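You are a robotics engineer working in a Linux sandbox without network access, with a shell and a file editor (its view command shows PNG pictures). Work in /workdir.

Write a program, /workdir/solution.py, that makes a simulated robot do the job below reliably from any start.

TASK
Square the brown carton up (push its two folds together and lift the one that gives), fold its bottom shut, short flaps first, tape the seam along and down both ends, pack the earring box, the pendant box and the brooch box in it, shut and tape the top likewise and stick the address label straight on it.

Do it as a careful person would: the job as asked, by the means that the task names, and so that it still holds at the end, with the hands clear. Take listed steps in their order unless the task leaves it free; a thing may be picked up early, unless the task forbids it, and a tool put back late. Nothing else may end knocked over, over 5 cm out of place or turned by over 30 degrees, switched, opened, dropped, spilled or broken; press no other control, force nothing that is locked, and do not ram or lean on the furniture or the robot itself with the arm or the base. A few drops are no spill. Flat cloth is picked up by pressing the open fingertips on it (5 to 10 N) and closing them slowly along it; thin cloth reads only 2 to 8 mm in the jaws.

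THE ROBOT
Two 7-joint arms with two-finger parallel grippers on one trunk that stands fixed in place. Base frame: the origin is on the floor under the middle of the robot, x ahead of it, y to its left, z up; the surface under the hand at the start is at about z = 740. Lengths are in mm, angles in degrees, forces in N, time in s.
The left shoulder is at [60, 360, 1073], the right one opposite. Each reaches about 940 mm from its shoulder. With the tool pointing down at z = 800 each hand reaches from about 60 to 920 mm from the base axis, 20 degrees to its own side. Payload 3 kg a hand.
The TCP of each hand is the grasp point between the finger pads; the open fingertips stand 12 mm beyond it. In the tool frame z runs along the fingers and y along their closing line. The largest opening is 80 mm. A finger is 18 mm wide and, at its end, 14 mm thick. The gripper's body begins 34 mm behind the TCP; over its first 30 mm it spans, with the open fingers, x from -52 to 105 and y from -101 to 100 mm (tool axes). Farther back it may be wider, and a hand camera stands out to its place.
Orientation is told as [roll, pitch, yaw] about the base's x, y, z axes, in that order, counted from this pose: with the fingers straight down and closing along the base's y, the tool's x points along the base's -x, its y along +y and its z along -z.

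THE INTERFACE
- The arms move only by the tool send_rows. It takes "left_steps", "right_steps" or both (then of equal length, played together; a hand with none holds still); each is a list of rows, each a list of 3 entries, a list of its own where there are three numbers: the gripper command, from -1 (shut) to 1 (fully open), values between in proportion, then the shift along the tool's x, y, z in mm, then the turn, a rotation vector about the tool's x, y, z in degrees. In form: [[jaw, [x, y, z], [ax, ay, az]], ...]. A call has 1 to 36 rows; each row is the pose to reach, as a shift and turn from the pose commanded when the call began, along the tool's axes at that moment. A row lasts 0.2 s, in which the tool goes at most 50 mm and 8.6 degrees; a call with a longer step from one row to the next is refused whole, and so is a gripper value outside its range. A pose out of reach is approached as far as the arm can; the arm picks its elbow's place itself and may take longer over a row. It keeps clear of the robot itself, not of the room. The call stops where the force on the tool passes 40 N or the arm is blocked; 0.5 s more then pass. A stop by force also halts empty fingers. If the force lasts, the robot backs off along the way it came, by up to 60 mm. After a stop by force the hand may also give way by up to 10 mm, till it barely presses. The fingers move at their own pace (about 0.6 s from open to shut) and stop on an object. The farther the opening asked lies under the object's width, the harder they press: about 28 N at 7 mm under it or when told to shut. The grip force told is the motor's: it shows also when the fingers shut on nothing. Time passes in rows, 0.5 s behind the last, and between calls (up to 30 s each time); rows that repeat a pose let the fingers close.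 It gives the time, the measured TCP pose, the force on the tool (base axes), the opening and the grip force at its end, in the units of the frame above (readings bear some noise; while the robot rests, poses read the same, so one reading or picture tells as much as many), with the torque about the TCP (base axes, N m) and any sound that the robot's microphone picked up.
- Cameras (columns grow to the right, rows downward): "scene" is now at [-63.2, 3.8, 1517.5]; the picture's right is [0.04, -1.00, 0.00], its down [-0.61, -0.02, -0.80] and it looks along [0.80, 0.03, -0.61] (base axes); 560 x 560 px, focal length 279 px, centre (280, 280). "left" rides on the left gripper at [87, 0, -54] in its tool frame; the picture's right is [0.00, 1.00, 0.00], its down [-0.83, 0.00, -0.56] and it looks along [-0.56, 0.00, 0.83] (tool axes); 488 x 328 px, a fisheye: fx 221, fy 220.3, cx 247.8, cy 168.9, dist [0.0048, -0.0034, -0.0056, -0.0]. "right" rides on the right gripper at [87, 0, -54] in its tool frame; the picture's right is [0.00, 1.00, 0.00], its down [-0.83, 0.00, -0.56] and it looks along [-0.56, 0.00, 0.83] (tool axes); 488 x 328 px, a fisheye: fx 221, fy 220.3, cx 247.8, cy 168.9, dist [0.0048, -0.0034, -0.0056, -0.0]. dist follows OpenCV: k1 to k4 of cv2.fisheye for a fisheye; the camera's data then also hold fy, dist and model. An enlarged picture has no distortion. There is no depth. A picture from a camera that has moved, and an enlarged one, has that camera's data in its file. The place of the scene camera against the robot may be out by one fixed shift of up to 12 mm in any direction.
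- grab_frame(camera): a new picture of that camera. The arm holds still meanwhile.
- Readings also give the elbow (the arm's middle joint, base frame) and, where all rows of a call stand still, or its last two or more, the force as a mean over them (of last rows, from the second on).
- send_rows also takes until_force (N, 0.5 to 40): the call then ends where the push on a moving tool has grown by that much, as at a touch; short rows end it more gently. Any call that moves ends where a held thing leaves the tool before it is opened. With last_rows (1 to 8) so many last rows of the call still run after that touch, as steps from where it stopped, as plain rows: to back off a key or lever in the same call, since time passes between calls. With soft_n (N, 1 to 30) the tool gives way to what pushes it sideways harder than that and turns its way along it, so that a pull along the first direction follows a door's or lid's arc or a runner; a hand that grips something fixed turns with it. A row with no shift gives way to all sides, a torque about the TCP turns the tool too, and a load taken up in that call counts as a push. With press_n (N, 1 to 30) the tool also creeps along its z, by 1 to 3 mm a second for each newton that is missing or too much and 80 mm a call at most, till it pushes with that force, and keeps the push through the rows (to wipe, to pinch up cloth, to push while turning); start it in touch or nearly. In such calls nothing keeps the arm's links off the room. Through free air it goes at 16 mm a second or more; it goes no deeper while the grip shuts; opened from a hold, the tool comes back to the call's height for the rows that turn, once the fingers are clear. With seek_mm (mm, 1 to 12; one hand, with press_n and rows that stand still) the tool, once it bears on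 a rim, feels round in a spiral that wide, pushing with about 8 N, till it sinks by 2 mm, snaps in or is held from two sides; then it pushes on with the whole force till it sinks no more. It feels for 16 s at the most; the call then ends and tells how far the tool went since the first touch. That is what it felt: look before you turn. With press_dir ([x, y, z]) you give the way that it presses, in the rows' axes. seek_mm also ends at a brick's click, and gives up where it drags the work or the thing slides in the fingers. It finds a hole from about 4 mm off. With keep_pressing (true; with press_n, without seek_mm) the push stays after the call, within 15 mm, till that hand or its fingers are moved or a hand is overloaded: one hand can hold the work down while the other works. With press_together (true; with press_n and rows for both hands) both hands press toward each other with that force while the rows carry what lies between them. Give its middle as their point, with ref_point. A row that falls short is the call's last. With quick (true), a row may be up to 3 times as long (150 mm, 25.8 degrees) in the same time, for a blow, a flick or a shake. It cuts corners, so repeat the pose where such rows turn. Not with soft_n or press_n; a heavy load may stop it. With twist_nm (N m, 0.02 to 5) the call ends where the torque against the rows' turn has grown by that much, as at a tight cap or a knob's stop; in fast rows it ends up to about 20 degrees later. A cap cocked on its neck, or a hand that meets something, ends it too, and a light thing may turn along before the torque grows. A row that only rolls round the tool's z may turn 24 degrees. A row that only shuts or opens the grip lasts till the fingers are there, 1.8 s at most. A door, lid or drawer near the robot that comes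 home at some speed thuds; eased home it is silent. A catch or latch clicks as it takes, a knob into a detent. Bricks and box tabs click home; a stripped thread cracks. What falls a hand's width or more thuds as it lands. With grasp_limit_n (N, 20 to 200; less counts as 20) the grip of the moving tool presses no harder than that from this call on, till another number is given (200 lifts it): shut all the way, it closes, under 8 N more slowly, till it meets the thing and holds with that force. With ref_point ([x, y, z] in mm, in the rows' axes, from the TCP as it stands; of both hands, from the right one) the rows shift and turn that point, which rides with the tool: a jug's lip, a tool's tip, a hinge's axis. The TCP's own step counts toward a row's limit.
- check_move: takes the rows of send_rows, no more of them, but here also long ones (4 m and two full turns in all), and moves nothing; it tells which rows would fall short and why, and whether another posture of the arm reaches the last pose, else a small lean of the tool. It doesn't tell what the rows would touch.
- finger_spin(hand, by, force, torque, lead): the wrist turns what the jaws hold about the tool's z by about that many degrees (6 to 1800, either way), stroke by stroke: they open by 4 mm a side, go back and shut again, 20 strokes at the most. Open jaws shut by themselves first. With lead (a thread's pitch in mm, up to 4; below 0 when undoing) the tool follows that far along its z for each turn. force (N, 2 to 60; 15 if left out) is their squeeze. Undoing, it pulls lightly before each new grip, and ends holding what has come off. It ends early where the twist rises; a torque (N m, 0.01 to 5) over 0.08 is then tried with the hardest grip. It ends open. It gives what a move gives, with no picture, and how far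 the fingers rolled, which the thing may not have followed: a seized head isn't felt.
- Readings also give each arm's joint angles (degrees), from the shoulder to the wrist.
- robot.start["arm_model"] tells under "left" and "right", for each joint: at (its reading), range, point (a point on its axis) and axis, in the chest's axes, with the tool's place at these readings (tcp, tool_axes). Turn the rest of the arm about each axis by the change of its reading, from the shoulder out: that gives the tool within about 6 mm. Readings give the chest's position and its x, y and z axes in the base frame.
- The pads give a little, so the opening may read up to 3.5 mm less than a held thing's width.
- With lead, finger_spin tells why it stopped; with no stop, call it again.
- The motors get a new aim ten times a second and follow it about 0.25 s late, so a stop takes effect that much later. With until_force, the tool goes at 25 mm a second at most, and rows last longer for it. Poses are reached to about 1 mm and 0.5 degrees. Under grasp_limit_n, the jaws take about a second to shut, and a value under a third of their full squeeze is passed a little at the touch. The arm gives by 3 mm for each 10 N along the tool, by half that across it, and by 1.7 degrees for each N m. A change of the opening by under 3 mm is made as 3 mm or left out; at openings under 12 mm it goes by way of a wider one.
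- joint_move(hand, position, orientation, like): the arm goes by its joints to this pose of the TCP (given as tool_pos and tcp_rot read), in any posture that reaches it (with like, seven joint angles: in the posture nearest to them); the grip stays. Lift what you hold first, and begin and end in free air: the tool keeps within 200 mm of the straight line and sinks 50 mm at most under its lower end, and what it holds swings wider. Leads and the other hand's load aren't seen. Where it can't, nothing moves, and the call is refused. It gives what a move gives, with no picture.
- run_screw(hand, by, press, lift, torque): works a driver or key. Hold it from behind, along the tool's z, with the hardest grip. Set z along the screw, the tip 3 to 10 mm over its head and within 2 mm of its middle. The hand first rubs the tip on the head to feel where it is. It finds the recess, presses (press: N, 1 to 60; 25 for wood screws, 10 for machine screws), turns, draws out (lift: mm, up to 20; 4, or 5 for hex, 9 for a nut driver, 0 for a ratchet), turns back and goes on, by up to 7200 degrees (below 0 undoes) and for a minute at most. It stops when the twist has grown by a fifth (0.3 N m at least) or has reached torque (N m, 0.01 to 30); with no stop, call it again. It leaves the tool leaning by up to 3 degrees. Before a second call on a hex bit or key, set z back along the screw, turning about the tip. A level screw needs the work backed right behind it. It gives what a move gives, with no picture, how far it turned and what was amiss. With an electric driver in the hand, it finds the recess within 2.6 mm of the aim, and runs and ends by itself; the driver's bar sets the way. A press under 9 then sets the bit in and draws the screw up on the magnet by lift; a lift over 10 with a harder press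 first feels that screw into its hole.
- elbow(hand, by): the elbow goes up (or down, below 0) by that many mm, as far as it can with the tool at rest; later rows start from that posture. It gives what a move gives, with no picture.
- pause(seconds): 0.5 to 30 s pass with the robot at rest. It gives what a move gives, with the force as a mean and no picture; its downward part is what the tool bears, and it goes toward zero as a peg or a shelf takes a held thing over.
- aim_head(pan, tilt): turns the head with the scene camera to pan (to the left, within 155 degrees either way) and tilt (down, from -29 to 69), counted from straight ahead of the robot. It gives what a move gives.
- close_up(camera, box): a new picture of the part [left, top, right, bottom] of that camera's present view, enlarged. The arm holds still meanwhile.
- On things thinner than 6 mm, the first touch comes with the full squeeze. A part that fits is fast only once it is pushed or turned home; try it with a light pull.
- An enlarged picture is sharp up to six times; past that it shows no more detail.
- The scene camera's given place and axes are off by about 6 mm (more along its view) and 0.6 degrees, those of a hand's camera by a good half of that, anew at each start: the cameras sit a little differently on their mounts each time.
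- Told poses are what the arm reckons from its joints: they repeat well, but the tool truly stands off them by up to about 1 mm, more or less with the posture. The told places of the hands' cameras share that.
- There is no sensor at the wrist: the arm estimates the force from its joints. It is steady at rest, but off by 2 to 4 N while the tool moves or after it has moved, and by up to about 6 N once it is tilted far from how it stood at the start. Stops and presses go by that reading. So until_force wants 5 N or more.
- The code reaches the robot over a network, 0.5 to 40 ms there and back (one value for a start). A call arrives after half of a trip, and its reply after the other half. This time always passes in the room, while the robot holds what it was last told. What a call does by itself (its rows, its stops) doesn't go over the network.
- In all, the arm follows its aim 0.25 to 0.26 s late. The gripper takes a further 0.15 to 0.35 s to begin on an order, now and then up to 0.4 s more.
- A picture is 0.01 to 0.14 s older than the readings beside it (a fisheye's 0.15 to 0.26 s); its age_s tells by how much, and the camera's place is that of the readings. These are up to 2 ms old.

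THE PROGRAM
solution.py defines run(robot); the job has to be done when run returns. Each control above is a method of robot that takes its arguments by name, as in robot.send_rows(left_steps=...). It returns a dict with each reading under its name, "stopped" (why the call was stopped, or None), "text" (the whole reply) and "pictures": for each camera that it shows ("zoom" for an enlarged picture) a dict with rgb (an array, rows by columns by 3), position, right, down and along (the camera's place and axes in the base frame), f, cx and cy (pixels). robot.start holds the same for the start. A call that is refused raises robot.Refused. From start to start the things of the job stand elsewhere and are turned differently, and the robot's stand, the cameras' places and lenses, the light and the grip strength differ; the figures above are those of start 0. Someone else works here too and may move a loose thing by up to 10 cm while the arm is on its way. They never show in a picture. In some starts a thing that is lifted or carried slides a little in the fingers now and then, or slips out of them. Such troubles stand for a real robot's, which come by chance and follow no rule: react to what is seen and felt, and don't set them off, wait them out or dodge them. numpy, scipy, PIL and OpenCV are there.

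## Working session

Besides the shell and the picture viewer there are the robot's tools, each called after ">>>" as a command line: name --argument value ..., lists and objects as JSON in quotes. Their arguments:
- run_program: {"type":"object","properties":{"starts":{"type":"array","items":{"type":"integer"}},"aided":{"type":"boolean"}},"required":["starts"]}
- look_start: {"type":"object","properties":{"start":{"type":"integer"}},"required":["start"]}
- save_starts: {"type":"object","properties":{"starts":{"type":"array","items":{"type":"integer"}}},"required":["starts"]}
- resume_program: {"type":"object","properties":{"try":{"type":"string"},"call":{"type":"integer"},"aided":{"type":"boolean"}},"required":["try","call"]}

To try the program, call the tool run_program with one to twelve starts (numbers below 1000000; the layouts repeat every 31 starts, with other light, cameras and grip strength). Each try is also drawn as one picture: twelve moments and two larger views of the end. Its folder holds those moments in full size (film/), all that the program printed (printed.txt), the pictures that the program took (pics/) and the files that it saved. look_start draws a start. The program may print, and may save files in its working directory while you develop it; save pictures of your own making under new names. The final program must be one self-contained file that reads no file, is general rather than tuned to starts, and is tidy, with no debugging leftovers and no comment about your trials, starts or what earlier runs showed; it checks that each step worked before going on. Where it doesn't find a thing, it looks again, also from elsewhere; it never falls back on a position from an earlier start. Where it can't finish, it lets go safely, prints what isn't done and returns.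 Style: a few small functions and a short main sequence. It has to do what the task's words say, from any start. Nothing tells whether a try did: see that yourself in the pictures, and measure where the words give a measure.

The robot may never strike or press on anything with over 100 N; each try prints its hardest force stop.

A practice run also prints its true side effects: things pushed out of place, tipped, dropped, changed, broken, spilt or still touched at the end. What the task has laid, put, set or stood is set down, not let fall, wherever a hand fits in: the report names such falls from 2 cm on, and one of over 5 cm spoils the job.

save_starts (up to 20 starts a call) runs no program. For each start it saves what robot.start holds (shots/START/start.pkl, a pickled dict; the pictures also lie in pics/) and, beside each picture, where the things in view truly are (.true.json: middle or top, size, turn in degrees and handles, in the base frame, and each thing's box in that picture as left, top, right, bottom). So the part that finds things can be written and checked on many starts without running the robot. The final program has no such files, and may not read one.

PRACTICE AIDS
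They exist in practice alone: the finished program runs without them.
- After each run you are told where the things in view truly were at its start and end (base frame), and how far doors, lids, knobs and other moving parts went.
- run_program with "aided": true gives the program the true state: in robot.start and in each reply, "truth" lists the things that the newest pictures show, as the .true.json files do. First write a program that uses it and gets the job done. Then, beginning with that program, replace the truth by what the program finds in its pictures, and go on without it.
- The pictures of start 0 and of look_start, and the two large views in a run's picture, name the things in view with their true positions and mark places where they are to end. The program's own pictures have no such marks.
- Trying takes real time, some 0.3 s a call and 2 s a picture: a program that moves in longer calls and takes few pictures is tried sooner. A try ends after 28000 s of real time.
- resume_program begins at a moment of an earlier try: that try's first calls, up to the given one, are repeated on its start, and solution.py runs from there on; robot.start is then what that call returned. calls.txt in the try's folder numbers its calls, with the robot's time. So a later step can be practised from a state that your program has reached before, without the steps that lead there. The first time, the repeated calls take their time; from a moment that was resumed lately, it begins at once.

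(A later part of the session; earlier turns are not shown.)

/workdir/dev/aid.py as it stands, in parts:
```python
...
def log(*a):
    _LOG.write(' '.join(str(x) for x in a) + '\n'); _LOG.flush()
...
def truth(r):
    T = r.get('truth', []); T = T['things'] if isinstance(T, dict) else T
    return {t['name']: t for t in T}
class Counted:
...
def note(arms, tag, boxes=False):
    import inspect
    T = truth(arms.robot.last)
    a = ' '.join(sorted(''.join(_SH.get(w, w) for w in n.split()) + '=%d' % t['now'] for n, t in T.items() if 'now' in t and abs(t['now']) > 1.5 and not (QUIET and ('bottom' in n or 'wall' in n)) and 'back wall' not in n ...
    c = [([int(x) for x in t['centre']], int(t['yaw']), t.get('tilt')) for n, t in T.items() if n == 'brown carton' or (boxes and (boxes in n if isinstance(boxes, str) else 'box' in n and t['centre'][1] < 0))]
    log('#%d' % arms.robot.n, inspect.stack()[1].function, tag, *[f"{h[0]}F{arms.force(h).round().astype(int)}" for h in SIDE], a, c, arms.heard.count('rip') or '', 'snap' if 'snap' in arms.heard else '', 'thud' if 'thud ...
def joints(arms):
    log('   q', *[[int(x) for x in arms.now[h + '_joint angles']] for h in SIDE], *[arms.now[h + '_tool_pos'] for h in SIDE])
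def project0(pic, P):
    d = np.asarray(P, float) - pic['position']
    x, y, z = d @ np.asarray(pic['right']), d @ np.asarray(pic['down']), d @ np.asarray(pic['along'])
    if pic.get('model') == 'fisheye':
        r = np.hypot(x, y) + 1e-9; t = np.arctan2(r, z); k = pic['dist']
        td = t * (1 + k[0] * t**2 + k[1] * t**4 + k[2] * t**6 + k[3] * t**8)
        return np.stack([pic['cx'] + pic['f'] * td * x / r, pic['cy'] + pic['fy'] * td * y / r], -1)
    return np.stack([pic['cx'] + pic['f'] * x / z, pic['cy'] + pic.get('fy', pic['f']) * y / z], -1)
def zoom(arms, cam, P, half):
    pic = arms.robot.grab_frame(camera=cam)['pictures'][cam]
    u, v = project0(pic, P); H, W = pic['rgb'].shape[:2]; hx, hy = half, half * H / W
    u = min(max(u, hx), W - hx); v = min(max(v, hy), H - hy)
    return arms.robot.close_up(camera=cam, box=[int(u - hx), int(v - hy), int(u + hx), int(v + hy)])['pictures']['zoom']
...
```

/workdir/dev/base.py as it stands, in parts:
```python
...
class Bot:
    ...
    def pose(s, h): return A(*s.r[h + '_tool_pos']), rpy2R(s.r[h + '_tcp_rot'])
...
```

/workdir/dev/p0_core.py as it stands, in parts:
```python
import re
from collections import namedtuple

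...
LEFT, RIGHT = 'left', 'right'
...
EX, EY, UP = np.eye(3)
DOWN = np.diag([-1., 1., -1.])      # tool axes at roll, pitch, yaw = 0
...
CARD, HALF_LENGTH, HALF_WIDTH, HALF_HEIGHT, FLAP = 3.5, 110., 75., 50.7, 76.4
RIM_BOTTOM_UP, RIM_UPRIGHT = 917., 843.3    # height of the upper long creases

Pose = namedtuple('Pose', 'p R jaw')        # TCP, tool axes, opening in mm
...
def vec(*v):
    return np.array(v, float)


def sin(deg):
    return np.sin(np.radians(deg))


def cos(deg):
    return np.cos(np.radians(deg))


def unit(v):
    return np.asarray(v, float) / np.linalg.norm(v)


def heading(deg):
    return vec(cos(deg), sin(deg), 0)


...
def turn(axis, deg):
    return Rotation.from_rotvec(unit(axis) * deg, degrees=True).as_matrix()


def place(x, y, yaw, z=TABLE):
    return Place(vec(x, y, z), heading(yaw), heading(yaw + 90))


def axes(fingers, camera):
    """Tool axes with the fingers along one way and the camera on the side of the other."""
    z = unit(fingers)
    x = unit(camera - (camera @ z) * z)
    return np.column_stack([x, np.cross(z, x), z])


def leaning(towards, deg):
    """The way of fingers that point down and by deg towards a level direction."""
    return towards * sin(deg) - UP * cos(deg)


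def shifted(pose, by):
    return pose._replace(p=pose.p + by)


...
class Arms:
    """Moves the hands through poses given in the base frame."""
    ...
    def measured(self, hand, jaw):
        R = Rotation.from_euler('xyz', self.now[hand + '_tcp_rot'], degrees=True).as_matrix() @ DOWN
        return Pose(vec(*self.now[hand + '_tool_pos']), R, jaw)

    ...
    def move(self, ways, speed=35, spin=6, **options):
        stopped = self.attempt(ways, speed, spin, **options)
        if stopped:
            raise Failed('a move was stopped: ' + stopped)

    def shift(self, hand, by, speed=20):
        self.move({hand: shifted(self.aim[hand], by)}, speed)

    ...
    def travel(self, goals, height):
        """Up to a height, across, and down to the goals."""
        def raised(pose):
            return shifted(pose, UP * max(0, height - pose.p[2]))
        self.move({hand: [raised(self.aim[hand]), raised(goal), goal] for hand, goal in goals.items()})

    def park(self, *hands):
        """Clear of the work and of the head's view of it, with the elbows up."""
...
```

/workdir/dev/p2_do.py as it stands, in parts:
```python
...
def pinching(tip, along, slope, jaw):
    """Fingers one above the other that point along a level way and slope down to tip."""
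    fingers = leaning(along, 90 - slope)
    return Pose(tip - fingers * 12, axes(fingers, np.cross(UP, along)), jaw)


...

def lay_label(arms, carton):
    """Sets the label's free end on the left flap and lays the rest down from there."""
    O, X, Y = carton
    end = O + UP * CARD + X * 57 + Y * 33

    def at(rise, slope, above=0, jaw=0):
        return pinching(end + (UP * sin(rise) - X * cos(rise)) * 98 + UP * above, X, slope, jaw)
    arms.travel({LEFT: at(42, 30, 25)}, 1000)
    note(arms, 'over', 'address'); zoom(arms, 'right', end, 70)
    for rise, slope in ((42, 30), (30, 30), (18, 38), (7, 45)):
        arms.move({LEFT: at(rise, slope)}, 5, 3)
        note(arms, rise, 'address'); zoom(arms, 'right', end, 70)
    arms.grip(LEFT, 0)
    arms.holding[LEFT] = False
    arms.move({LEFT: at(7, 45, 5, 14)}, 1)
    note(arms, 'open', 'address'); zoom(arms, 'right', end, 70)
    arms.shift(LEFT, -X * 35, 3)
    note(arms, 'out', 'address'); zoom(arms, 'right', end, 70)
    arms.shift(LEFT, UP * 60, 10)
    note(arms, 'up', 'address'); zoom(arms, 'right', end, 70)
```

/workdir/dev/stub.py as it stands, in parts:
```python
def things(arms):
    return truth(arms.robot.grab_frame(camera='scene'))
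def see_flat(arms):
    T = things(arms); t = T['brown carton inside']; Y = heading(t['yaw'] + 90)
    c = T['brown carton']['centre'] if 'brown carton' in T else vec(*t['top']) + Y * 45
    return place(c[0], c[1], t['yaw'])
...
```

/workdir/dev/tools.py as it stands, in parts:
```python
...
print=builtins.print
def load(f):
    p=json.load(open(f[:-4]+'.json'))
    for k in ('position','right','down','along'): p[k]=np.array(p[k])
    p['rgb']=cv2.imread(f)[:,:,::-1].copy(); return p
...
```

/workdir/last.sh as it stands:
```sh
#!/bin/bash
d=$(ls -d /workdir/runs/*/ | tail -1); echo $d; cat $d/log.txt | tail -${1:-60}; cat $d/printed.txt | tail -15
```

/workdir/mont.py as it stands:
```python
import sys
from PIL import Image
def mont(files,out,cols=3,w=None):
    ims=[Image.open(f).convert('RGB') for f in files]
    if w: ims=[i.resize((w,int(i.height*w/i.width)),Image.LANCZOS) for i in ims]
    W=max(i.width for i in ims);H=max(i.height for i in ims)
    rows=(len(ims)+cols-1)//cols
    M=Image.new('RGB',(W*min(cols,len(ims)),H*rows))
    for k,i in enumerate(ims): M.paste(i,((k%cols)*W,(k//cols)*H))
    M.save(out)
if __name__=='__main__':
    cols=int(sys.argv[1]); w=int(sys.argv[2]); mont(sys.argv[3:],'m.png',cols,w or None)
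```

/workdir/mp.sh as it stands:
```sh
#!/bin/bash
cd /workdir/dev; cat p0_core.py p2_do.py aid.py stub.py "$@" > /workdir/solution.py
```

View /workdir/m.png

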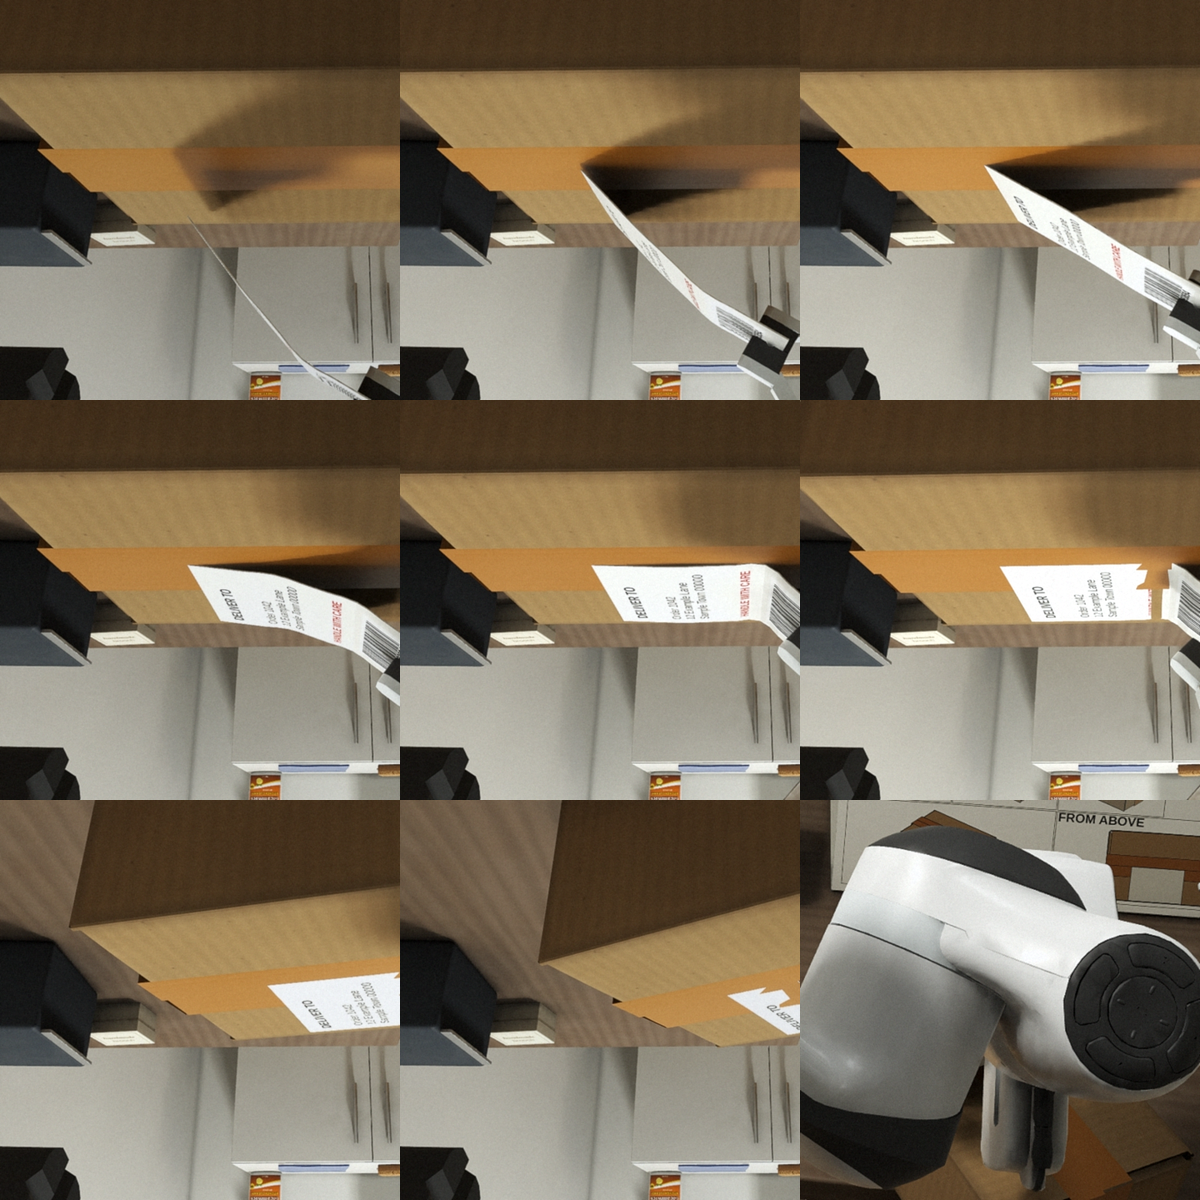

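```bash
cd /workdir; python3 - <<'E'
s=open('dev/p2_do.py').read()
old=s[s.index("def lay_label"):]
new='''def lay_label(arms, carton):
    """Sets the label's free end on the left flap and lays the rest down from there."""
    O, X, Y = carton
    end = O + UP * 2 + X * 57 + Y * 33

    def at(rise, slope, above=0, jaw=0):
        return pinching(end + (UP * sin(rise) - X * cos(rise)) * 98 + UP * above, X, slope, jaw)
    R = axes(leaning(Y, 30), -X)
    hold = Pose(O + X * 60 - Y * 45 + UP * 2 - R @ vec(0, 0, 12), R, 0)
    hold = Pose(O + X * 70 - Y * 45 + UP * 4 - R @ vec(0, 0, 12), axes(leaning(Y, 30), X), 0)
    arms.travel({LEFT: at(42, 30, 25), RIGHT: shifted(hold, UP * 15)}, 1000)
    arms.move({RIGHT: shifted(hold, -UP * 6)}, 4)
    note(arms, 'over', 'address')
    for rise, slope in ((42, 30), (30, 30), (18, 38), (9, 45)):
        arms.move({LEFT: at(rise, slope)}, 5, 3)
        note(arms, rise, 'address')
    zoom(arms, 'scene', end - X * 60, 25)
    arms.holding[LEFT] = False
    arms.move({LEFT: at(9, 45, 5, 14)}, 1)
    note(arms, 'open', 'address'); zoom(arms, 'left', end - X * 80, 110)
    for k in range(8):
        arms.shift(LEFT, -X * 5, 3)
        note(arms, k, 'address')
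        if k % 2: zoom(arms, 'left', end - X * 80, 110)
    arms.shift(LEFT, UP * 60, 10)
    note(arms, 'up', 'address'); zoom(arms, 'left', end - X * 60, 110)
'''
s=s.replace(old,new)
open('dev/p2_do.py','w').write(s)
E
cat > dev/m2.py <<'E'
def run(robot):
    arms = Arms(Counted(robot)); y = -180
    try:
        c = place(626.5, -180, 0.5, RIM_UPRIGHT); arms.aim[LEFT] = arms.aim[LEFT]._replace(jaw=0); things(arms)
        lay_label(arms, c); joints(arms)
    except Failed as e:
        note(arms, 'FAILED ' + str(e)); joints(arms); zoom(arms, 'scene', vec(640, y, 860), 90)
QUIET = True
E
./mp.sh m2.py
```

```text
(no output)
```

>>> resume_program --try "053_start21" --call 269 --aided true

```text
start 21: the program ran to its end; ended at 673 s after 32 calls; force stops 0; side effects: carton back top is still touched; picture: runs/054_start21/film.png
truly, at the start (base frame, mm): brown carton middle [643.0, -160.0, 742.0], turned -92.0 degrees; earring box middle [590.0, 136.0, 755.0], turned 4.0 degrees; brown carton inside top [598.0, -158.0, 818.0], turned -92.0 degrees; pendant box middle [768.0, 72.0, 754.0], turned -57.0 degrees; brooch box middle [768.0, 191.0, 756.0], turned -169.0 degrees; address label middle [873.0, 54.0, 815.0], turned -94.0 degrees; brown carton back bottom flap middle [548.0, -306.0, 751.0], turned to 0.0 degrees (shut 90.0, open 0.0); brown carton back wall middle [637.0, -310.0, 751.0], turned to 178.0 degrees (shut 90.0, open 0.0); brown carton front bottom flap middle [554.0, -156.0, 742.0], turned to 0.0 degrees (shut 90.0, open 0.0); brown carton left bottom flap middle [559.0, -121.0, 748.0], turned to 0.0 degrees (shut 90.0, open 0.0); brown carton left wall middle [644.0, -125.0, 748.0], turned to 2.0 degrees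 (shut 90.0, open 0.0); brown carton back top flap middle [725.0, -313.0, 751.0], turned to 0.0 degrees (shut 90.0, open 0.0); brown carton front top flap middle [731.0, -164.0, 742.0], turned to 0.0 degrees (shut 90.0, open 0.0); brown carton left top flap middle [729.0, -128.0, 748.0], turned to 0.0 degrees (shut 90.0, open 0.0); label feeder middle [899.0, 52.0, 777.0], turned -94.0 degrees
truly, at the end (base frame, mm): brown carton middle [625.0, -103.0, 793.0], turned 0.0 degrees; brooch box middle [844.0, 165.0, 756.0], turned -173.0 degrees; address label middle [623.0, -148.0, 845.0], turned -90.0 degrees; brown carton right top flap middle [701.0, -180.0, 839.0], turned to 90.0 degrees (shut 90.0, open 0.0); brown carton back top flap middle [629.0, -219.0, 843.0], turned to 90.3 degrees (shut 90.0, open 0.0); brown carton right wall middle [739.0, -179.0, 792.0], turned to 88.8 degrees (shut 90.0, open 0.0); brown carton back wall middle [629.0, -257.0, 792.0], turned to 91.2 degrees (shut 90.0, open 0.0); brown carton left top flap middle [553.0, -180.0, 839.0], turned to 90.0 degrees (shut 90.0, open 0.0); brown carton front top flap middle [625.0, -142.0, 843.0], turned to 90.2 degrees (shut 90.0, open 0.0); brown carton right bottom flap middle [701.0, -180.0, 745.0], turned to 89.7 degrees (shut 90.0, open 0.0); brown carton left wall middle [515.0, -181.0, 793.0], turned to 88.8 degrees (shut 90.0, open 0.0); carton leaflet middle [979.0, -259.0, 873.0], turned -90.0 degrees; label feeder middle [899.0, 52.0, 777.0], turned -94.0 degrees; red tape gun middle [821.0, -592.0, 769.0], turned 12.0 degrees
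truly, parts that move: brown carton back bottom flap turns from 90 (shut) to 0 (open) degrees: 0 at the start, 0 to 0 on the way, 0 at the end; brown carton back wall turns from 90 (shut) to 0 (open) degrees: 178 at the start, 91.2 to 178 on the way, 91.2 at the end; brown carton front bottom flap turns from 90 (shut) to 0 (open) degrees: 0 at the start, 0 to 90 on the way, 90 at the end; brown carton left bottom flap turns from 90 (shut) to 0 (open) degrees: 0 at the start, 0 to 0 on the way, 0 at the end; brown carton left wall turns from 90 (shut) to 0 (open) degrees: 2 at the start, 2 to 88.8 on the way, 88.8 at the end; brown carton back top flap turns from 90 (shut) to 0 (open) degrees: 0 at the start, 0 to 90.3 on the way, 90.3 at the end; brown carton front top flap turns from 90 (shut) to 0 (open) degrees: 0 at the start, 0 to 90.3 on the way, 90.2 at the end; brown carton left top flap turns from 90 (shut) to 0 (open) degrees: 0 at the start, 0 to 90 on the way, 90 at the end
```

```bash
cd /workdir; ./last.sh; python3 mont.py 3 400 $(ls runs/054_start21/pics/*zoom.png | sort -V | tail -6)
```

```text
/workdir/runs/054_start21/
#4 lay_label over lF[-2 -1 -4] rF[-8  0 20] Bt=90 Ft=90 Lt=90 [([625, -103, 793], 0, 90), ([640, -148, 907], -90, 43)]   
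#5 lay_label 42 lF[-2 -1 -3] rF[-8  0 20] Bt=90 Ft=90 Lt=90 [([625, -103, 793], 0, 90), ([640, -149, 882], -90, 44)]   
#6 lay_label 30 lF[-2  0 -3] rF[-7  0 20] Bt=90 Ft=90 Lt=90 [([625, -103, 793], 0, 90), ([634, -148, 873], -90, 31)]   
#7 lay_label 18 lF[-1 -1 -3] rF[-7  0 20] Bt=90 Ft=90 Lt=90 [([625, -103, 793], 0, 90), ([629, -148, 865], -90, 20)]   
#8 lay_label 9 lF[ 5 -3 -2] rF[-7  0 21] Bt=90 Ft=90 Lt=90 [([625, -103, 792], 0, 90), ([628, -148, 858], -90, 0)]   
#11 lay_label open lF[-1  0 -4] rF[-6  0 20] Bt=90 Ft=90 Lt=90 [([625, -103, 793], 0, 90), ([626, -148, 858], -90, 14)]   
#14 lay_label 0 lF[ 0  0 -3] rF[-6  0 20] Bt=90 Ft=90 Lt=90 [([625, -103, 793], 0, 90), ([625, -148, 856], -90, 12)]   
#15 lay_label 1 lF[ 0  1 -3] rF[-6  0 20] Bt=90 Ft=90 Lt=90 [([625, -103, 793], 0, 90), ([625, -148, 854], -90, 9)]   
#18 lay_label 2 lF[-2 -1 -3] rF[-6  0 20] Bt=90 Ft=90 Lt=90 [([625, -103, 793], 0, 90), ([623, -148, 845], -90, 0)]   
#19 lay_label 3 lF[-1 -2 -3] rF[-6  0 20] Bt=90 Ft=90 Lt=90 [([625, -103, 793], 0, 90), ([623, -148, 845], -90, 0)]   
#22 lay_label 4 lF[-1  0 -2] rF[-6  0 20] Bt=90 Ft=90 Lt=90 [([625, -103, 793], 0, 90), ([623, -148, 845], -90, 0)]   
#23 lay_label 5 lF[-1 -1 -3] rF[-6  0 20] Bt=90 Ft=90 Lt=90 [([625, -103, 793], 0, 90), ([623, -148, 845], -90, 0)]   
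#26 lay_label 6 lF[-2 -1 -2] rF[-5  0 20] Bt=90 Ft=90 Lt=90 [([625, -103, 793], 0, 90), ([623, -148, 845], -90, 0)]   
#27 lay_label 7 lF[-1  0 -3] rF[-5  0 20] Bt=90 Ft=90 Lt=90 [([625, -103, 793], 0, 90), ([623, -148, 845], -90, 0)]   
#30 lay_label up lF[-1  0 -4] rF[-5  0 20] Bt=90 Ft=90 Lt=90 [([625, -103, 793], 0, 90), ([623, -148, 845], -90, 0)]   
   q [26, 31, 28, 106, -83, 45, 21] [-5, 34, 12, 105, 34, 43, -200] [537.0, -147.5, 934.0] [696.3, -230.6, 860.3]
```

View /workdir/m.png

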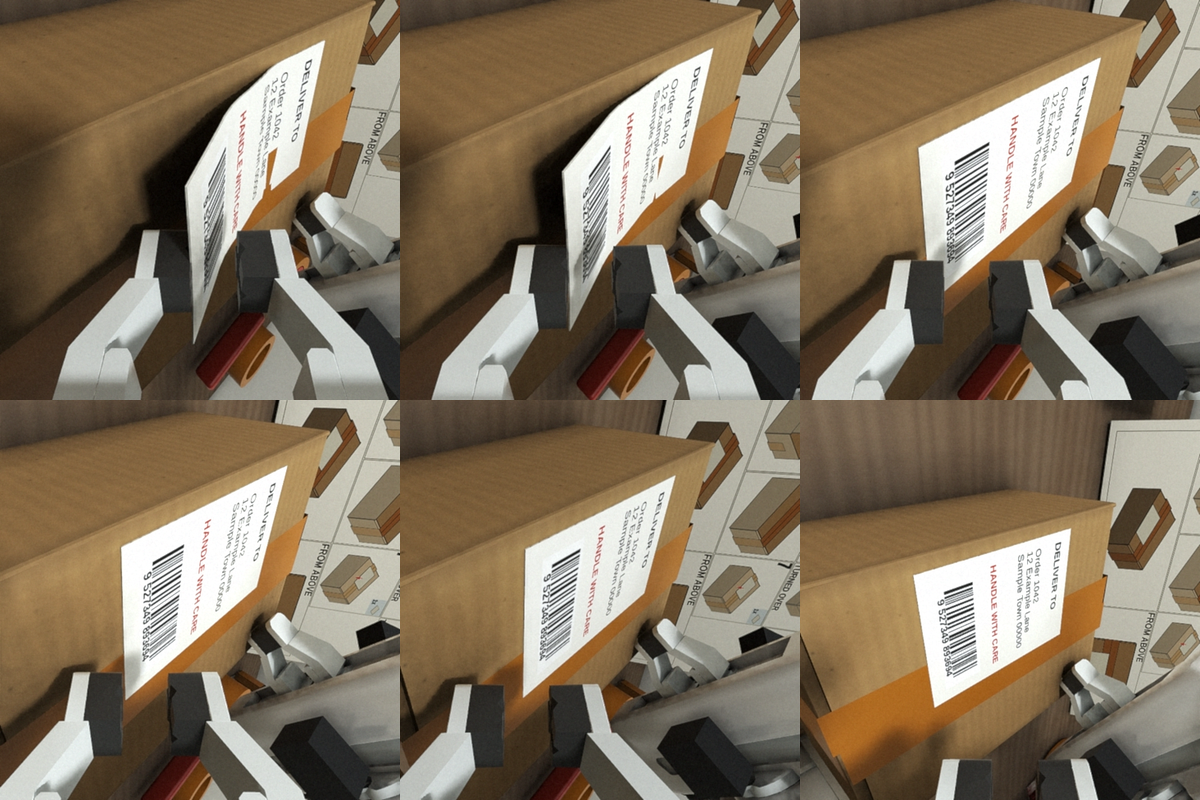

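```bash
cd /workdir
cat dev/tools.py | head -40; cat runs/046_start21/pics/304_zoom.json; ls shots/0 shots/0/pics; python3 - <<'E'
import pickle
s=pickle.load(open('/workdir/shots/0/start.pkl','rb'))
print([k for k in s]); print({k:(v if k!='rgb' else v.shape) for k,v in s['pictures']['left'].items()})
E
python3 -c "
import json
t=json.load(open('/workdir/shots/0/pics/000_scene.true.json'))
for x in (t['things'] if isinstance(t,dict) else t): print(x)" | cut -c1-250; nproc
```

```text
import json, sys, glob, numpy as np, cv2
sys.path.insert(0,'/workdir/dev')
import builtins
from base import *
print=builtins.print
def load(f):
    p=json.load(open(f[:-4]+'.json'))
    for k in ('position','right','down','along'): p[k]=np.array(p[k])
    p['rgb']=cv2.imread(f)[:,:,::-1].copy(); return p
def rect(pic,o,ex,ey,W,H,s):
    u,v=np.meshgrid(np.arange(int(W*s))/s,np.arange(int(H*s))/s)
    P=np.asarray(o,float)+u[...,None]*np.asarray(ex,float)+v[...,None]*np.asarray(ey,float)
    m=project(pic,P).astype(np.float32)-0.5
    return cv2.remap(pic['rgb'],m[...,0],m[...,1],cv2.INTER_LINEAR)
def ray(pic,u,v):
    d=pic['along']+pic['right']*(u-pic['cx'])/pic['f']+pic['down']*(v-pic['cy'])/pic['f']; return d/np.linalg.norm(d)
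def onz(pic,u,v,z):
    d=ray(pic,u,v); return pic['position']+d*(z-pic['position'][2])/d[2]
def tri(obs):
    M=np.zeros((3,3));b=np.zeros(3)
    for pic,u,v in obs:
        d=ray(pic,u,v);Q=np.eye(3)-np.outer(d,d);M+=Q;b+=Q@pic['position']
    P=np.linalg.solve(M,b); return P,[np.round(project(pic,P)-[u,v],1).tolist() for pic,u,v in obs]
def save(f,im): cv2.imwrite(f,np.ascontiguousarray(im[:,:,::-1]))
{"position": [-63.6, 12.8, 1517.8], "right": [0.1261, -0.992, 0.0], "down": [-0.5987, -0.0761, -0.7974], "along": [0.791, 0.1005, -0.6035], "f": 957.1, "cx": 4.0, "cy": 112.0, "age_s": 0.054}shots/0:
pics
start.pkl

shots/0/pics:
000_left.json
000_left.png
000_left.true.json
000_right.json
000_right.png
000_right.true.json
000_scene.json
000_scene.png
000_scene.true.json
['stopped', 'text', 't', 'left_tool_pos', 'left_tcp_rot', 'left_contact_force', 'left_ft_torque', 'left_grip_width', 'left_gripper_force', 'left_joint angles', 'left_elbow', 'right_tool_pos', 'right_tcp_rot', 'right_contact_force', 'right_ft_torque', 'right_grip_width', 'right_gripper_force', 'right_joint angles', 'right_elbow', 'chest position', 'chest axes', 'head pan, tilt', 'pictures', 'arm_model']
{'position': array([ 418.3,  227.6, 1065.7]), 'right': array([-0.001 ,  1.    , -0.0016]), 'down': array([0.8257, 0.0017, 0.5641]), 'along': array([ 5.641e-01, -7.000e-04, -8.257e-01]), 'f': 221.0, 'cx': 247.8, 'cy': 168.9, 'fy': 220.3, 'dist': array([ 0.0048, -0.0034, -0.0056, -0.    ]), 'model': 'fisheye', 'age_s': 0.195, 'rgb': (328, 488, 3)}
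{'name': 'brown carton', 'centre': [729.0, -187.0, 742.0], 'size': [220.0, 101.0, 4.0], 'yaw': -104.0, 'tilt': 0, 'foot_top_z': [740.0, 743.0]}
{'name': 'earring box', 'centre': [606.0, 71.0, 755.0], 'size': [52.0, 52.0, 30.0], 'yaw': -10.0, 'tilt': 0, 'foot_top_z': [740.0, 770.0], 'box': [261, 325, 279, 343]}
{'name': 'brown carton inside', 'top': [686.0, -177.0, 818.0], 'size': [208.0, 138.0], 'yaw': -104.0}
{'name': 'pendant box', 'centre': [721.0, 157.0, 754.0], 'size': [52.0, 85.0, 28.0], 'yaw': -142.0, 'tilt': 0, 'foot_top_z': [740.0, 768.0], 'box': [238, 301, 263, 321]}
{'name': 'brooch box', 'centre': [675.0, 249.0, 756.0], 'size': [56.0, 45.0, 32.0], 'yaw': 178.0, 'tilt': 0, 'foot_top_z': [740.0, 772.0], 'box': [217, 310, 232, 327]}
{'name': 'address label', 'centre': [804.0, 21.0, 815.0], 'size': [76.0, 114.0, 0.0], 'yaw': -90.0, 'tilt': 0, 'foot_top_z': [814.0, 816.0], 'box': [275, 277, 295, 296]}
{'name': 'brown carton back bottom flap', 'centre': [607.0, -311.0, 751.0], 'handles': [[569.0, -339.0, 751.0]], 'moves': 'turns', 'axis': [-0.24, -0.97, 0.0], 'pivot': [644.0, -321.0, 751.0], 'now': 0.0, 'shut_open': [90.0, 0.0], 'box': [346, 323, 4
{'name': 'brown carton right bottom flap', 'centre': [602.0, -346.0, 744.0], 'handles': [[579.0, -316.0, 744.0]], 'moves': 'turns', 'axis': [0.24, 0.97, -0.03], 'pivot': [639.0, -356.0, 744.0], 'now': -0.0, 'shut_open': [90.0, 0.0]}
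{'name': 'brown carton back wall', 'centre': [693.0, -333.0, 751.0], 'moves': 'turns', 'axis': [-0.97, 0.24, 0.0], 'pivot': [666.0, -440.0, 749.0], 'now': 178.0, 'shut_open': [90.0, 0.0], 'box': [347, 305, 411, 336]}
{'name': 'brown carton front bottom flap', 'centre': [643.0, -166.0, 742.0], 'handles': [[623.0, -124.0, 742.0]], 'moves': 'turns', 'axis': [0.24, 0.97, 0.0], 'pivot': [680.0, -175.0, 742.0], 'now': 0.0, 'shut_open': [90.0, 0.0], 'box': [305, 325, 36
{'name': 'brown carton back top flap', 'centre': [779.0, -354.0, 751.0], 'handles': [[808.0, -361.0, 751.0]], 'moves': 'turns', 'axis': [0.24, 0.97, 0.0], 'pivot': [742.0, -345.0, 751.0], 'now': 0.0, 'shut_open': [90.0, 0.0], 'box': [351, 294, 408, 3
{'name': 'brown carton left bottom flap', 'centre': [655.0, -133.0, 748.0], 'handles': [[620.0, -149.0, 749.0]], 'moves': 'turns', 'axis': [-0.24, -0.97, 0.03], 'pivot': [692.0, -142.0, 748.0], 'now': 0.0, 'shut_open': [90.0, 0.0], 'box': [305, 316, 
{'name': 'red tape gun', 'centre': [725.0, -541.0, 769.0], 'size': [307.0, 125.0, 58.0], 'yaw': 8.0, 'tilt': 0, 'foot_top_z': [740.0, 798.0], 'handles': [[635.0, -571.0, 769.0]], 'box': [409, 280, 465, 345]}
{'name': 'brown carton left wall', 'centre': [738.0, -153.0, 748.0], 'moves': 'turns', 'axis': [-0.97, 0.24, 0.0], 'pivot': [719.0, -226.0, 749.0], 'now': 2.0, 'shut_open': [90.0, 0.0], 'box': [308, 300, 350, 322]}
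{'name': 'brown carton left top flap', 'centre': [820.0, -174.0, 748.0], 'handles': [[849.0, -181.0, 748.0]], 'moves': 'turns', 'axis': [0.24, 0.97, -0.03], 'pivot': [783.0, -165.0, 748.0], 'now': 0.0, 'shut_open': [90.0, 0.0], 'box': [314, 289, 351,
2
```

```bash
cd /workdir; cat > dev/p1_see.py <<'E'


# ------------------------------------------------------------------ shapes

def block(centre, half, R=np.eye(3)):
    """A cuboid as one array: its three axes, its middle and its half sizes."""
    return np.vstack([np.transpose(R), centre, half])


def moved(blocks, R, to):
    blocks = np.array(blocks)
    blocks[:, :4] = blocks[:, :4] @ R.T
    blocks[:, 3] += to
    return blocks


def within(blocks, points):
    """Each point in the axes of each block."""
    return np.einsum('bij,pbj->pbi', blocks[:, :3], points[:, None] - blocks[:, 3])


def distance(blocks, points):
    """From each point to each block, below 0 inside."""
    beyond = np.abs(within(blocks, points)) - blocks[:, 4]
    return np.linalg.norm(np.maximum(beyond, 0), axis=2) + np.minimum(beyond.max(axis=2), 0)


def hidden(blocks, points, eye):
    """Whether a block stands between each point and the eye."""
    start = within(blocks, points)
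    way = within(blocks, eye[None]) - start + 1e-9
    ends = (np.multiply.outer([-1, 1], blocks[:, 4] - .2)[:, None] - start) / way
    enter, leave = ends.min(axis=0).max(axis=2), ends.max(axis=0).min(axis=2)
    return ((enter < leave) & (leave > 0) & (enter < 1)).any(axis=1)


def edge_samples(blocks, step):
    """Points along the free edges: the number of the block, the place and the edge's way in its axes."""
    samples = []
    for n, half in enumerate(blocks[:, 4]):
        for k in np.flatnonzero(half > 10):
            count = max(3, int(2 * half[k] / step))
            for a, b, t in product((-1, 1), (-1, 1), np.linspace(-1, 1, count) * (1 - 4 / half[k])):
                samples.append([n, *np.roll([t, a, b], k) * half, *np.eye(3)[k]])
    samples = np.array(samples)
    return samples[(distance(blocks, on_blocks(blocks, samples)[0]) < .8).sum(axis=1) == 1]


def on_blocks(blocks, samples):
    own = blocks[samples[:, 0].astype(int)]
    return (own[:, 3] + np.einsum('pi,pij->pj', samples[:, 1:4], own[:, :3]),
            np.einsum('pi,pij->pj', samples[:, 4:], own[:, :3]))


def sleeve(angle, upper, lower):
    """Walls and flaps of the carton about its middle, the seam along x and the flaps' angles from open."""
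    side = heading(angle) * 2 * HALF_WIDTH
    corners = [vec(-HALF_LENGTH, -HALF_WIDTH, 0), vec(HALF_LENGTH, -HALF_WIDTH, 0)]
    corners += [corners[1] + side, corners[0] + side, corners[0]]
    blocks = []
    for n, (p, q) in enumerate(zip(corners, corners[1:])):
        along, half = unit(q - p), np.linalg.norm(q - p) / 2
        out, height = np.cross(along, UP), HALF_HEIGHT - 3.9 * (n % 2)
        middle = (p + q + out * CARD) / 2
        blocks.append(block(middle, (half, CARD / 2, height), np.c_[along, out, UP]))
        for end, fold in ((UP, upper[n]), (-UP, lower)):
            way = end * cos(fold) - out * sin(fold)
            blocks.append(block(middle + end * height + way * FLAP / 2, (half - SLOT[n % 2], CARD / 2, FLAP / 2),
                                np.c_[along, np.cross(way, along), way]))
    return blocks


def lying_shape(x, y, yaw, angle=2):
    O, X, Y = place(x, y, yaw)
    return moved(sleeve(angle, [0] * 4, 0), np.c_[X, UP, -Y], O + UP * (HALF_WIDTH + CARD))


def standing_shape(rim, x, y, yaw, *flaps):
    return moved(sleeve(90, flaps, 0 if rim == RIM_BOTTOM_UP else 90), turn(UP, yaw), vec(x, y, rim - HALF_HEIGHT))


def cuboid_shape(size, top, x, y, yaw):
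    return block(vec(x, y, top - size[2] / 2), np.divide(size, 2), turn(UP, yaw))[None]


def hand_shape(pose):
    fingers = [block((0, s * (pose.jaw / 2 + half), z), (9, half, length))
               for s in (-1, 1) for half, z, length in ((7, -2, 14), (12, -25, 9))]
    body = [block((0, 0, -49), (22, 101, 15)), block((0, 0, -82), (31, 101, 18)),
            block((-41, 0, -61), (11, 25, 19)), block((62, 0, -66), (43, 14, 18)), block((0, 0, -180), (48, 48, 80))]
    return moved(fingers + body, pose.R, pose.p)


# ----------------------------------------------------------------- cameras

class View:
    """A picture, with the error of its camera's mount (mm and degrees, in the mount's axes)."""

    def __init__(self, picture, error, hand=None):
        self.picture, self.error = picture, error
        self.eye = vec(*picture['position'])
        self.mount = hand.R if hand else np.eye(3)
        self.screen = hand_shape(hand)[:5] + np.outer([0, 0, 0, 0, 1], [2, 2, 2]) if hand else None
        self.rgb = picture['rgb'].astype(np.float32)
        tone = cv2.GaussianBlur(np.log(self.rgb + 20), (0, 0), .9)
        self.slope = np.dstack([cv2.Sobel(tone, cv2.CV_32F, 1 - k, k) / 8 for k in (0, 1)])

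    def project(self, points, error=None):
        error, pic = self.error if error is None else error, self.picture
        twist = Rotation.from_rotvec(self.mount @ error[3:], degrees=True).as_matrix()
        seen = (points - self.eye - self.mount @ error[:3]) @ twist @ np.c_[pic['right'], pic['down'], pic['along']]
        off = np.hypot(seen[..., 0], seen[..., 1]) + 1e-9
        if pic.get('model') == 'fisheye':
            angle = np.arctan2(off, seen[..., 2])
            radius = angle * np.polyval([*pic['dist'][::-1], 1], np.minimum(angle, 1.4) ** 2)
        else:
            radius = off / np.maximum(seen[..., 2], 1)
        return (seen[..., :2] * (radius / off)[..., None] * [pic['f'], pic.get('fy', pic['f'])]
                + [pic['cx'] - .5, pic['cy'] - .5])

    def read(self, image, pixels):
        pixels = pixels.astype(np.float32)
        return cv2.remap(image, pixels[..., 0], pixels[..., 1], cv2.INTER_LINEAR)

    def visible(self, blocks, samples):
        """The edge samples in view, with their pixels, the edges' normals and the pixels to a mm."""
        points, ways = on_blocks(blocks, samples)
        pixels = self.project(points)
        inside = ((pixels > 4) & (pixels < np.subtract(self.rgb.shape[1::-1], 5))).all(axis=1)
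        inside &= ~hidden(blocks if self.screen is None else np.vstack([blocks, self.screen]), points, self.eye)
        normals = (self.project(points + ways) - pixels)[:, ::-1] * [1, -1]
        normals /= np.linalg.norm(normals, axis=1, keepdims=True) + 1e-9
        scale = self.picture['f'] / np.linalg.norm(blocks[0, 3] - self.eye)
        return samples[inside], pixels[inside], normals[inside], scale

    def edge_strength(self, pixels, normals):
        """From 0 to 1: how clear an edge with each normal is at that row of pixels."""
        dx, dy = (self.read(np.ascontiguousarray(self.slope[..., k:k + 3]), pixels) for k in (0, 3))
        nx, ny = normals.T[:, :, None, None]
        across, along = (np.linalg.norm(g, axis=2) for g in (dx * nx + dy * ny, dx * ny - dy * nx))
        clear = np.maximum(across - along, 0)
        return clear / (clear + .05)
E
sed -i 's/^from collections import namedtuple/from collections import namedtuple\nfrom itertools import product/' dev/p0_core.py
sed -i 's/^RIM_BOTTOM_UP, RIM_UPRIGHT = /SLOT = 0, 2\nRIM_BOTTOM_UP, RIM_UPRIGHT = /' dev/p0_core.py
cat > dev/m4.py <<'E'
def run(robot):
    arms = Arms(Counted(robot)); arms.park(); flat = see_flat(arms); mid = flat.O + flat.X * 75
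    out = {'truth': truth(arms.robot.last), 'views': []}
    def snap(cam, box=None):
        if cam != 'scene': arms.now.update(arms.robot.pause(seconds=.5))
        r = arms.robot.close_up(camera=cam, box=box) if box else arms.robot.grab_frame(camera=cam)
        out['views'].append((cam, r['pictures']['zoom' if box else cam], None if cam == 'scene' else tuple(arms.measured(cam, 80))))
        for k, v in truth(r).items(): out['truth'].setdefault(k, v)
        return out['views'][-1][1]
    pic = snap('scene')
    for P in (vec(700, -250, 750), vec(720, 100, 750)):
        u, v = project0(pic, P).astype(int).tolist(); snap('scene', [u - 90, v - 90, u + 90, v + 90])
    arms.travel({RIGHT: Pose(vec(mid[0] - 60, mid[1], 970), DOWN, 80)}, 970); snap(RIGHT)
    arms.travel({RIGHT: Pose(vec(mid[0], mid[1] - 80, 970), axes(-UP, -EY), 80)}, 970); snap(RIGHT)
    arms.travel({RIGHT: Pose(vec(mid[0] - 30, mid[1] + 60, 930), axes(-UP, heading(110)), 80)}, 970); snap(RIGHT)
    arms.park(RIGHT)
    arms.travel({LEFT: Pose(vec(mid[0] - 60, mid[1] + 200, 970), axes(leaning(-EY, 15), heading(110)), 80)}, 970); snap(LEFT)
    pickle.dump(out, open('cal.pkl', 'wb'))
E
cat > mp.sh <<'E'
#!/bin/bash
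cd /workdir/dev; cat p0_core.py p1_see.py p2_do.py aid.py stub.py "$@" > /workdir/solution.py
E
./mp.sh m4.py
```

```text
(no output)
```

>>> run_program --starts '[6,9,14]' --aided true

```text
start 6: the program ran to its end; ended at 27 s after 18 calls; force stops 0; side effects: none; picture: runs/055_start6/film.png
truly, at the start (base frame, mm): brown carton middle [730.0, -254.0, 742.0], turned -99.0 degrees; earring box middle [653.0, 165.0, 755.0], turned -102.0 degrees; brown carton inside top [686.0, -247.0, 818.0], turned -99.0 degrees; pendant box middle [860.0, -89.0, 754.0], turned -171.0 degrees; brooch box middle [732.0, 80.0, 756.0], turned -1.0 degrees; address label middle [840.0, 35.0, 815.0], turned -90.0 degrees; brown carton front bottom flap middle [642.0, -240.0, 742.0], turned to 0.0 degrees (shut 90.0, open 0.0); brown carton left bottom flap middle [652.0, -206.0, 748.0], turned to 0.0 degrees (shut 90.0, open 0.0); brown carton back bottom flap middle [618.0, -388.0, 751.0], turned to 0.0 degrees (shut 90.0, open 0.0); brown carton left wall middle [735.0, -219.0, 748.0], turned to 2.0 degrees (shut 90.0, open 0.0); brown carton back wall middle [706.0, -402.0, 751.0], turned to 178.0 degrees (shut 90.0, open 0.0); brown carton left top flap middle [819.0, -233.0, 748.0], turned to 0.0 degrees (shut 90.0, open 0.0); brown carton front top flap middle [818.0, -268.0, 742.0], turned to 0.0 degrees (shut 90.0, open 0.0); brown carton back top flap middle [794.0, -416.0, 751.0], turned to 0.0 degrees (shut 90.0, open 0.0); label feeder middle [866.0, 35.0, 777.0], turned -90.0 degrees; red tape gun middle [749.0, -621.0, 769.0], turned 10.0 degrees
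truly, at the end (base frame, mm): brown carton middle [730.0, -254.0, 742.0], turned -99.0 degrees; earring box middle [653.0, 165.0, 755.0], turned -102.0 degrees; brown carton inside top [686.0, -247.0, 818.0], turned -99.0 degrees; pendant box middle [860.0, -89.0, 754.0], turned -171.0 degrees; brooch box middle [732.0, 80.0, 756.0], turned -1.0 degrees; address label middle [840.0, 35.0, 815.0], turned -90.0 degrees; brown carton left bottom flap middle [652.0, -206.0, 748.0], turned to 0.0 degrees (shut 90.0, open 0.0); brown carton left wall middle [735.0, -219.0, 748.0], turned to 2.0 degrees (shut 90.0, open 0.0); brown carton front bottom flap middle [642.0, -240.0, 742.0], turned to 0.0 degrees (shut 90.0, open 0.0); brown carton left top flap middle [819.0, -233.0, 748.0], turned to 0.0 degrees (shut 90.0, open 0.0); brown carton front top flap middle [818.0, -268.0, 742.0], turned to 0.0 degrees (shut 90.0, open 0.0); brown carton back bottom flap middle [618.0, -388.0, 751.0], turned to 0.0 degrees (shut 90.0, open 0.0); label feeder middle [866.0, 35.0, 777.0], turned -90.0 degrees; brown carton back wall middle [706.0, -402.0, 751.0], turned to 178.0 degrees (shut 90.0, open 0.0); red tape gun middle [749.0, -621.0, 769.0], turned 10.0 degrees; brown carton back top flap middle [794.0, -416.0, 751.0], turned to 0.0 degrees (shut 90.0, open 0.0)
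truly, parts that move: brown carton front bottom flap turns from 90 (shut) to 0 (open) degrees: 0 at the start, 0 to 0 on the way, 0 at the end; brown carton left bottom flap turns from 90 (shut) to 0 (open) degrees: 0 at the start, 0 to 0 on the way, 0 at the end; brown carton back bottom flap turns from 90 (shut) to 0 (open) degrees: 0 at the start, 0 to 0 on the way, 0 at the end; brown carton left wall turns from 90 (shut) to 0 (open) degrees: 2 at the start, 2 to 2 on the way, 2 at the end; brown carton back wall turns from 90 (shut) to 0 (open) degrees: 178 at the start, 178 to 178 on the way, 178 at the end; brown carton left top flap turns from 90 (shut) to 0 (open) degrees: 0 at the start, 0 to 0 on the way, 0 at the end; brown carton front top flap turns from 90 (shut) to 0 (open) degrees: 0 at the start, 0 to 0 on the way, 0 at the end; brown carton back top flap turns from 90 (shut) to 0 (open) degrees: 0 at the start, 0 to 0 on the way, 0 at the end

start 9: the program ran to its end; ended at 27 s after 18 calls; force stops 0; side effects: none; picture: runs/055_start9/film.png
truly, at the start (base frame, mm): earring box middle [632.0, 47.0, 755.0], turned -144.0 degrees; brown carton inside top [699.0, -141.0, 818.0], turned -114.0 degrees; pendant box middle [631.0, 229.0, 754.0], turned -140.0 degrees; brooch box middle [729.0, 51.0, 756.0], turned -166.0 degrees; address label middle [747.0, 199.0, 815.0], turned -79.0 degrees; label feeder middle [772.0, 203.0, 777.0], turned -79.0 degrees; brown carton back bottom flap middle [597.0, -260.0, 751.0], turned to 0.0 degrees (shut 90.0, open 0.0); brown carton right bottom flap middle [586.0, -293.0, 744.0], turned to -0.0 degrees (shut 90.0, open 0.0); brown carton back wall middle [678.0, -296.0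, 751.0], turned to 178.0 degrees (shut 90.0, open 0.0); brown carton front bottom flap middle [658.0, -123.0, 742.0], turned to 0.0 degrees (shut 90.0, open 0.0); brown carton left bottom flap middle [676.0, -93.0, 748.0], turned to 0.0 degrees (shut 90.0, open 0.0); brown carton back top flap middle [759.0, -333.0, 751.0], turned to 0.0 degrees (shut 90.0, open 0.0); brown carton left wall middle [754.0, -128.0, 748.0], turned to 2.0 degrees (shut 90.0, open 0.0)
truly, at the end (base frame, mm): brown carton middle [739.0, -160.0, 742.0], turned -114.0 degrees; earring box middle [632.0, 47.0, 755.0], turned -144.0 degrees; brown carton inside top [699.0, -141.0, 818.0], turned -114.0 degrees; pendant box middle [631.0, 229.0, 754.0], turned -140.0 degrees; brooch box middle [729.0, 51.0, 756.0], turned -166.0 degrees; address label middle [747.0, 199.0, 815.0], turned -79.0 degrees; brown carton left bottom flap middle [676.0, -93.0, 748.0], turned to 0.0 degrees (shut 90.0, open 0.0); brown carton front bottom flap middle [658.0, -123.0, 742.0], turned to 0.0 degrees (shut 90.0, open 0.0); brown carton left wall middle [754.0, -128.0, 748.0], turned to 2.0 degrees (shut 90.0, open 0.0); brown carton left top flap middle [831.0, -163.0, 748.0], turned to 0.0 degrees (shut 90.0, open 0.0); brown carton back bottom flap middle [597.0, -260.0, 751.0], turned to 0.0 degrees (shut 90.0, open 0.0); label feeder middle [772.0, 203.0, 777.0], turned -79.0 degrees; brown carton front top flap middle [820.0, -196.0, 742.0], turned to 0.0 degrees (shut 90.0, open 0.0); brown carton back wall middle [678.0, -296.0, 751.0], turned to 178.0 degrees (shut 90.0, open 0.0); brown carton right bottom flap middle [586.0, -293.0, 744.0], turned to -0.0 degrees (shut 90.0, open 0.0); brown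 carton right wall middle [663.0, -329.0, 744.0], turned to 2.0 degrees (shut 90.0, open 0.0)
truly, parts that move: brown carton back bottom flap turns from 90 (shut) to 0 (open) degrees: 0 at the start, 0 to 0 on the way, 0 at the end; brown carton right bottom flap turns from 90 (shut) to 0 (open) degrees: -0 at the start, -0 to -0 on the way, -0 at the end; brown carton back wall turns from 90 (shut) to 0 (open) degrees: 178 at the start, 178 to 178 on the way, 178 at the end; brown carton front bottom flap turns from 90 (shut) to 0 (open) degrees: 0 at the start, 0 to 0 on the way, 0 at the end; brown carton left bottom flap turns from 90 (shut) to 0 (open) degrees: 0 at the start, 0 to 0 on the way, 0 at the end; brown carton back top flap turns from 90 (shut) to 0 (open) degrees: 0 at the start, 0 to 0 on the way, 0 at the end; brown carton left wall turns from 90 (shut) to 0 (open) degrees: 2 at the start, 2 to 2 on the way, 2 at the end; brown carton front top flap turns from 90 (shut) to 0 (open) degrees: 0 at the start, 0 to 0 on the way, 0 at the end

start 14: the program ran to its end; ended at 27 s after 18 calls; force stops 0; side effects: none; picture: runs/055_start14/film.png
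truly, at the start (base frame, mm): brown carton middle [683.0, -167.0, 742.0], turned -65.0 degrees; earring box middle [678.0, 63.0, 755.0], turned 5.0 degrees; brown carton inside top [642.0, -186.0, 818.0], turned -65.0 degrees; pendant box middle [831.0, 13.0, 754.0], turned -101.0 degrees; brooch box middle [623.0, 157.0, 756.0], turned -129.0 degrees; address label middle [827.0, 145.0, 815.0], turned -107.0 degrees; brown carton left bottom flap middle [591.0, -172.0, 748.0], turned to 0.0 degrees (shut 90.0, open 0.0); brown carton front bottom flap middle [602.0, -205.0, 742.0], turned to 0.0 degrees (shut 90.0, open 0.0); brown carton back bottom flap middle [667.0, -341.0, 751.0], turned to 0.0 degrees (shut 90.0, open 0.0); brown carton left wall middle [668.0, -136.0, 748.0], turned to 2.0 degrees (shut 90.0, open 0.0); brown carton back wall middle [747.0, -303.0, 751.0], turned to 178.0 degrees (shut 90.0, open 0.0); label feeder middle [851.0, 138.0, 777.0], turned -107.0 degrees; brown carton left top flap middle [744.0, -99.0, 748.0], turned to 0.0 degrees (shut 90.0, open 0.0); brown carton front top flap middle [763.0, -129.0, 742.0], turned to 0.0 degrees (shut 90.0, open 0.0)
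truly, at the end (base frame, mm): brown carton middle [683.0, -167.0, 742.0], turned -65.0 degrees; earring box middle [678.0, 63.0, 755.0], turned 5.0 degrees; brown carton inside top [642.0, -186.0, 818.0], turned -65.0 degrees; pendant box middle [831.0, 13.0, 754.0], turned -101.0 degrees; brooch box middle [623.0, 157.0, 756.0], turned -129.0 degrees; address label middle [827.0, 145.0, 815.0], turned -107.0 degrees; brown carton left wall middle [668.0, -136.0, 748.0], turned to 2.0 degrees (shut 90.0, open 0.0); brown carton left top flap middle [744.0, -99.0, 748.0], turned to 0.0 degrees (shut 90.0, open 0.0); brown carton left bottom flap middle [591.0, -172.0, 748.0], turned to 0.0 degrees (shut 90.0, open 0.0); brown carton front top flap middle [763.0, -129.0, 742.0], turned to 0.0 degrees (shut 90.0, open 0.0); brown carton front bottom flap middle [602.0, -205.0, 742.0], turned to 0.0 degrees (shut 90.0, open 0.0); label feeder middle [851.0, 138.0, 777.0], turned -107.0 degrees; brown carton back bottom flap middle [667.0, -341.0, 751.0], turned to 0.0 degrees (shut 90.0, open 0.0); brown carton back wall middle [747.0, -303.0, 751.0], turned to 178.0 degrees (shut 90.0, open 0.0); brown carton back top flap middle [827.0, -265.0, 751.0], turned to 0.0 degrees (shut 90.0, open 0.0); red tape gun middle [814.0, -603.0, 769.0], turned 6.0 degrees
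truly, parts that move: brown carton left bottom flap turns from 90 (shut) to 0 (open) degrees: 0 at the start, 0 to 0 on the way, 0 at the end; brown carton front bottom flap turns from 90 (shut) to 0 (open) degrees: 0 at the start, 0 to 0 on the way, 0 at the end; brown carton back bottom flap turns from 90 (shut) to 0 (open) degrees: 0 at the start, 0 to 0 on the way, 0 at the end; brown carton left wall turns from 90 (shut) to 0 (open) degrees: 2 at the start, 2 to 2 on the way, 2 at the end; brown carton back wall turns from 90 (shut) to 0 (open) degrees: 178 at the start, 178 to 178 on the way, 178 at the end; brown carton left top flap turns from 90 (shut) to 0 (open) degrees: 0 at the start, 0 to 0 on the way, 0 at the end; brown carton front top flap turns from 90 (shut) to 0 (open) degrees: 0 at the start, 0 to 0 on the way, 0 at the end; brown carton right bottom flap turns from 90 (shut) to 0 (open) degrees: -0 at the start, -0 to -0 on the way, -0 at the end
```

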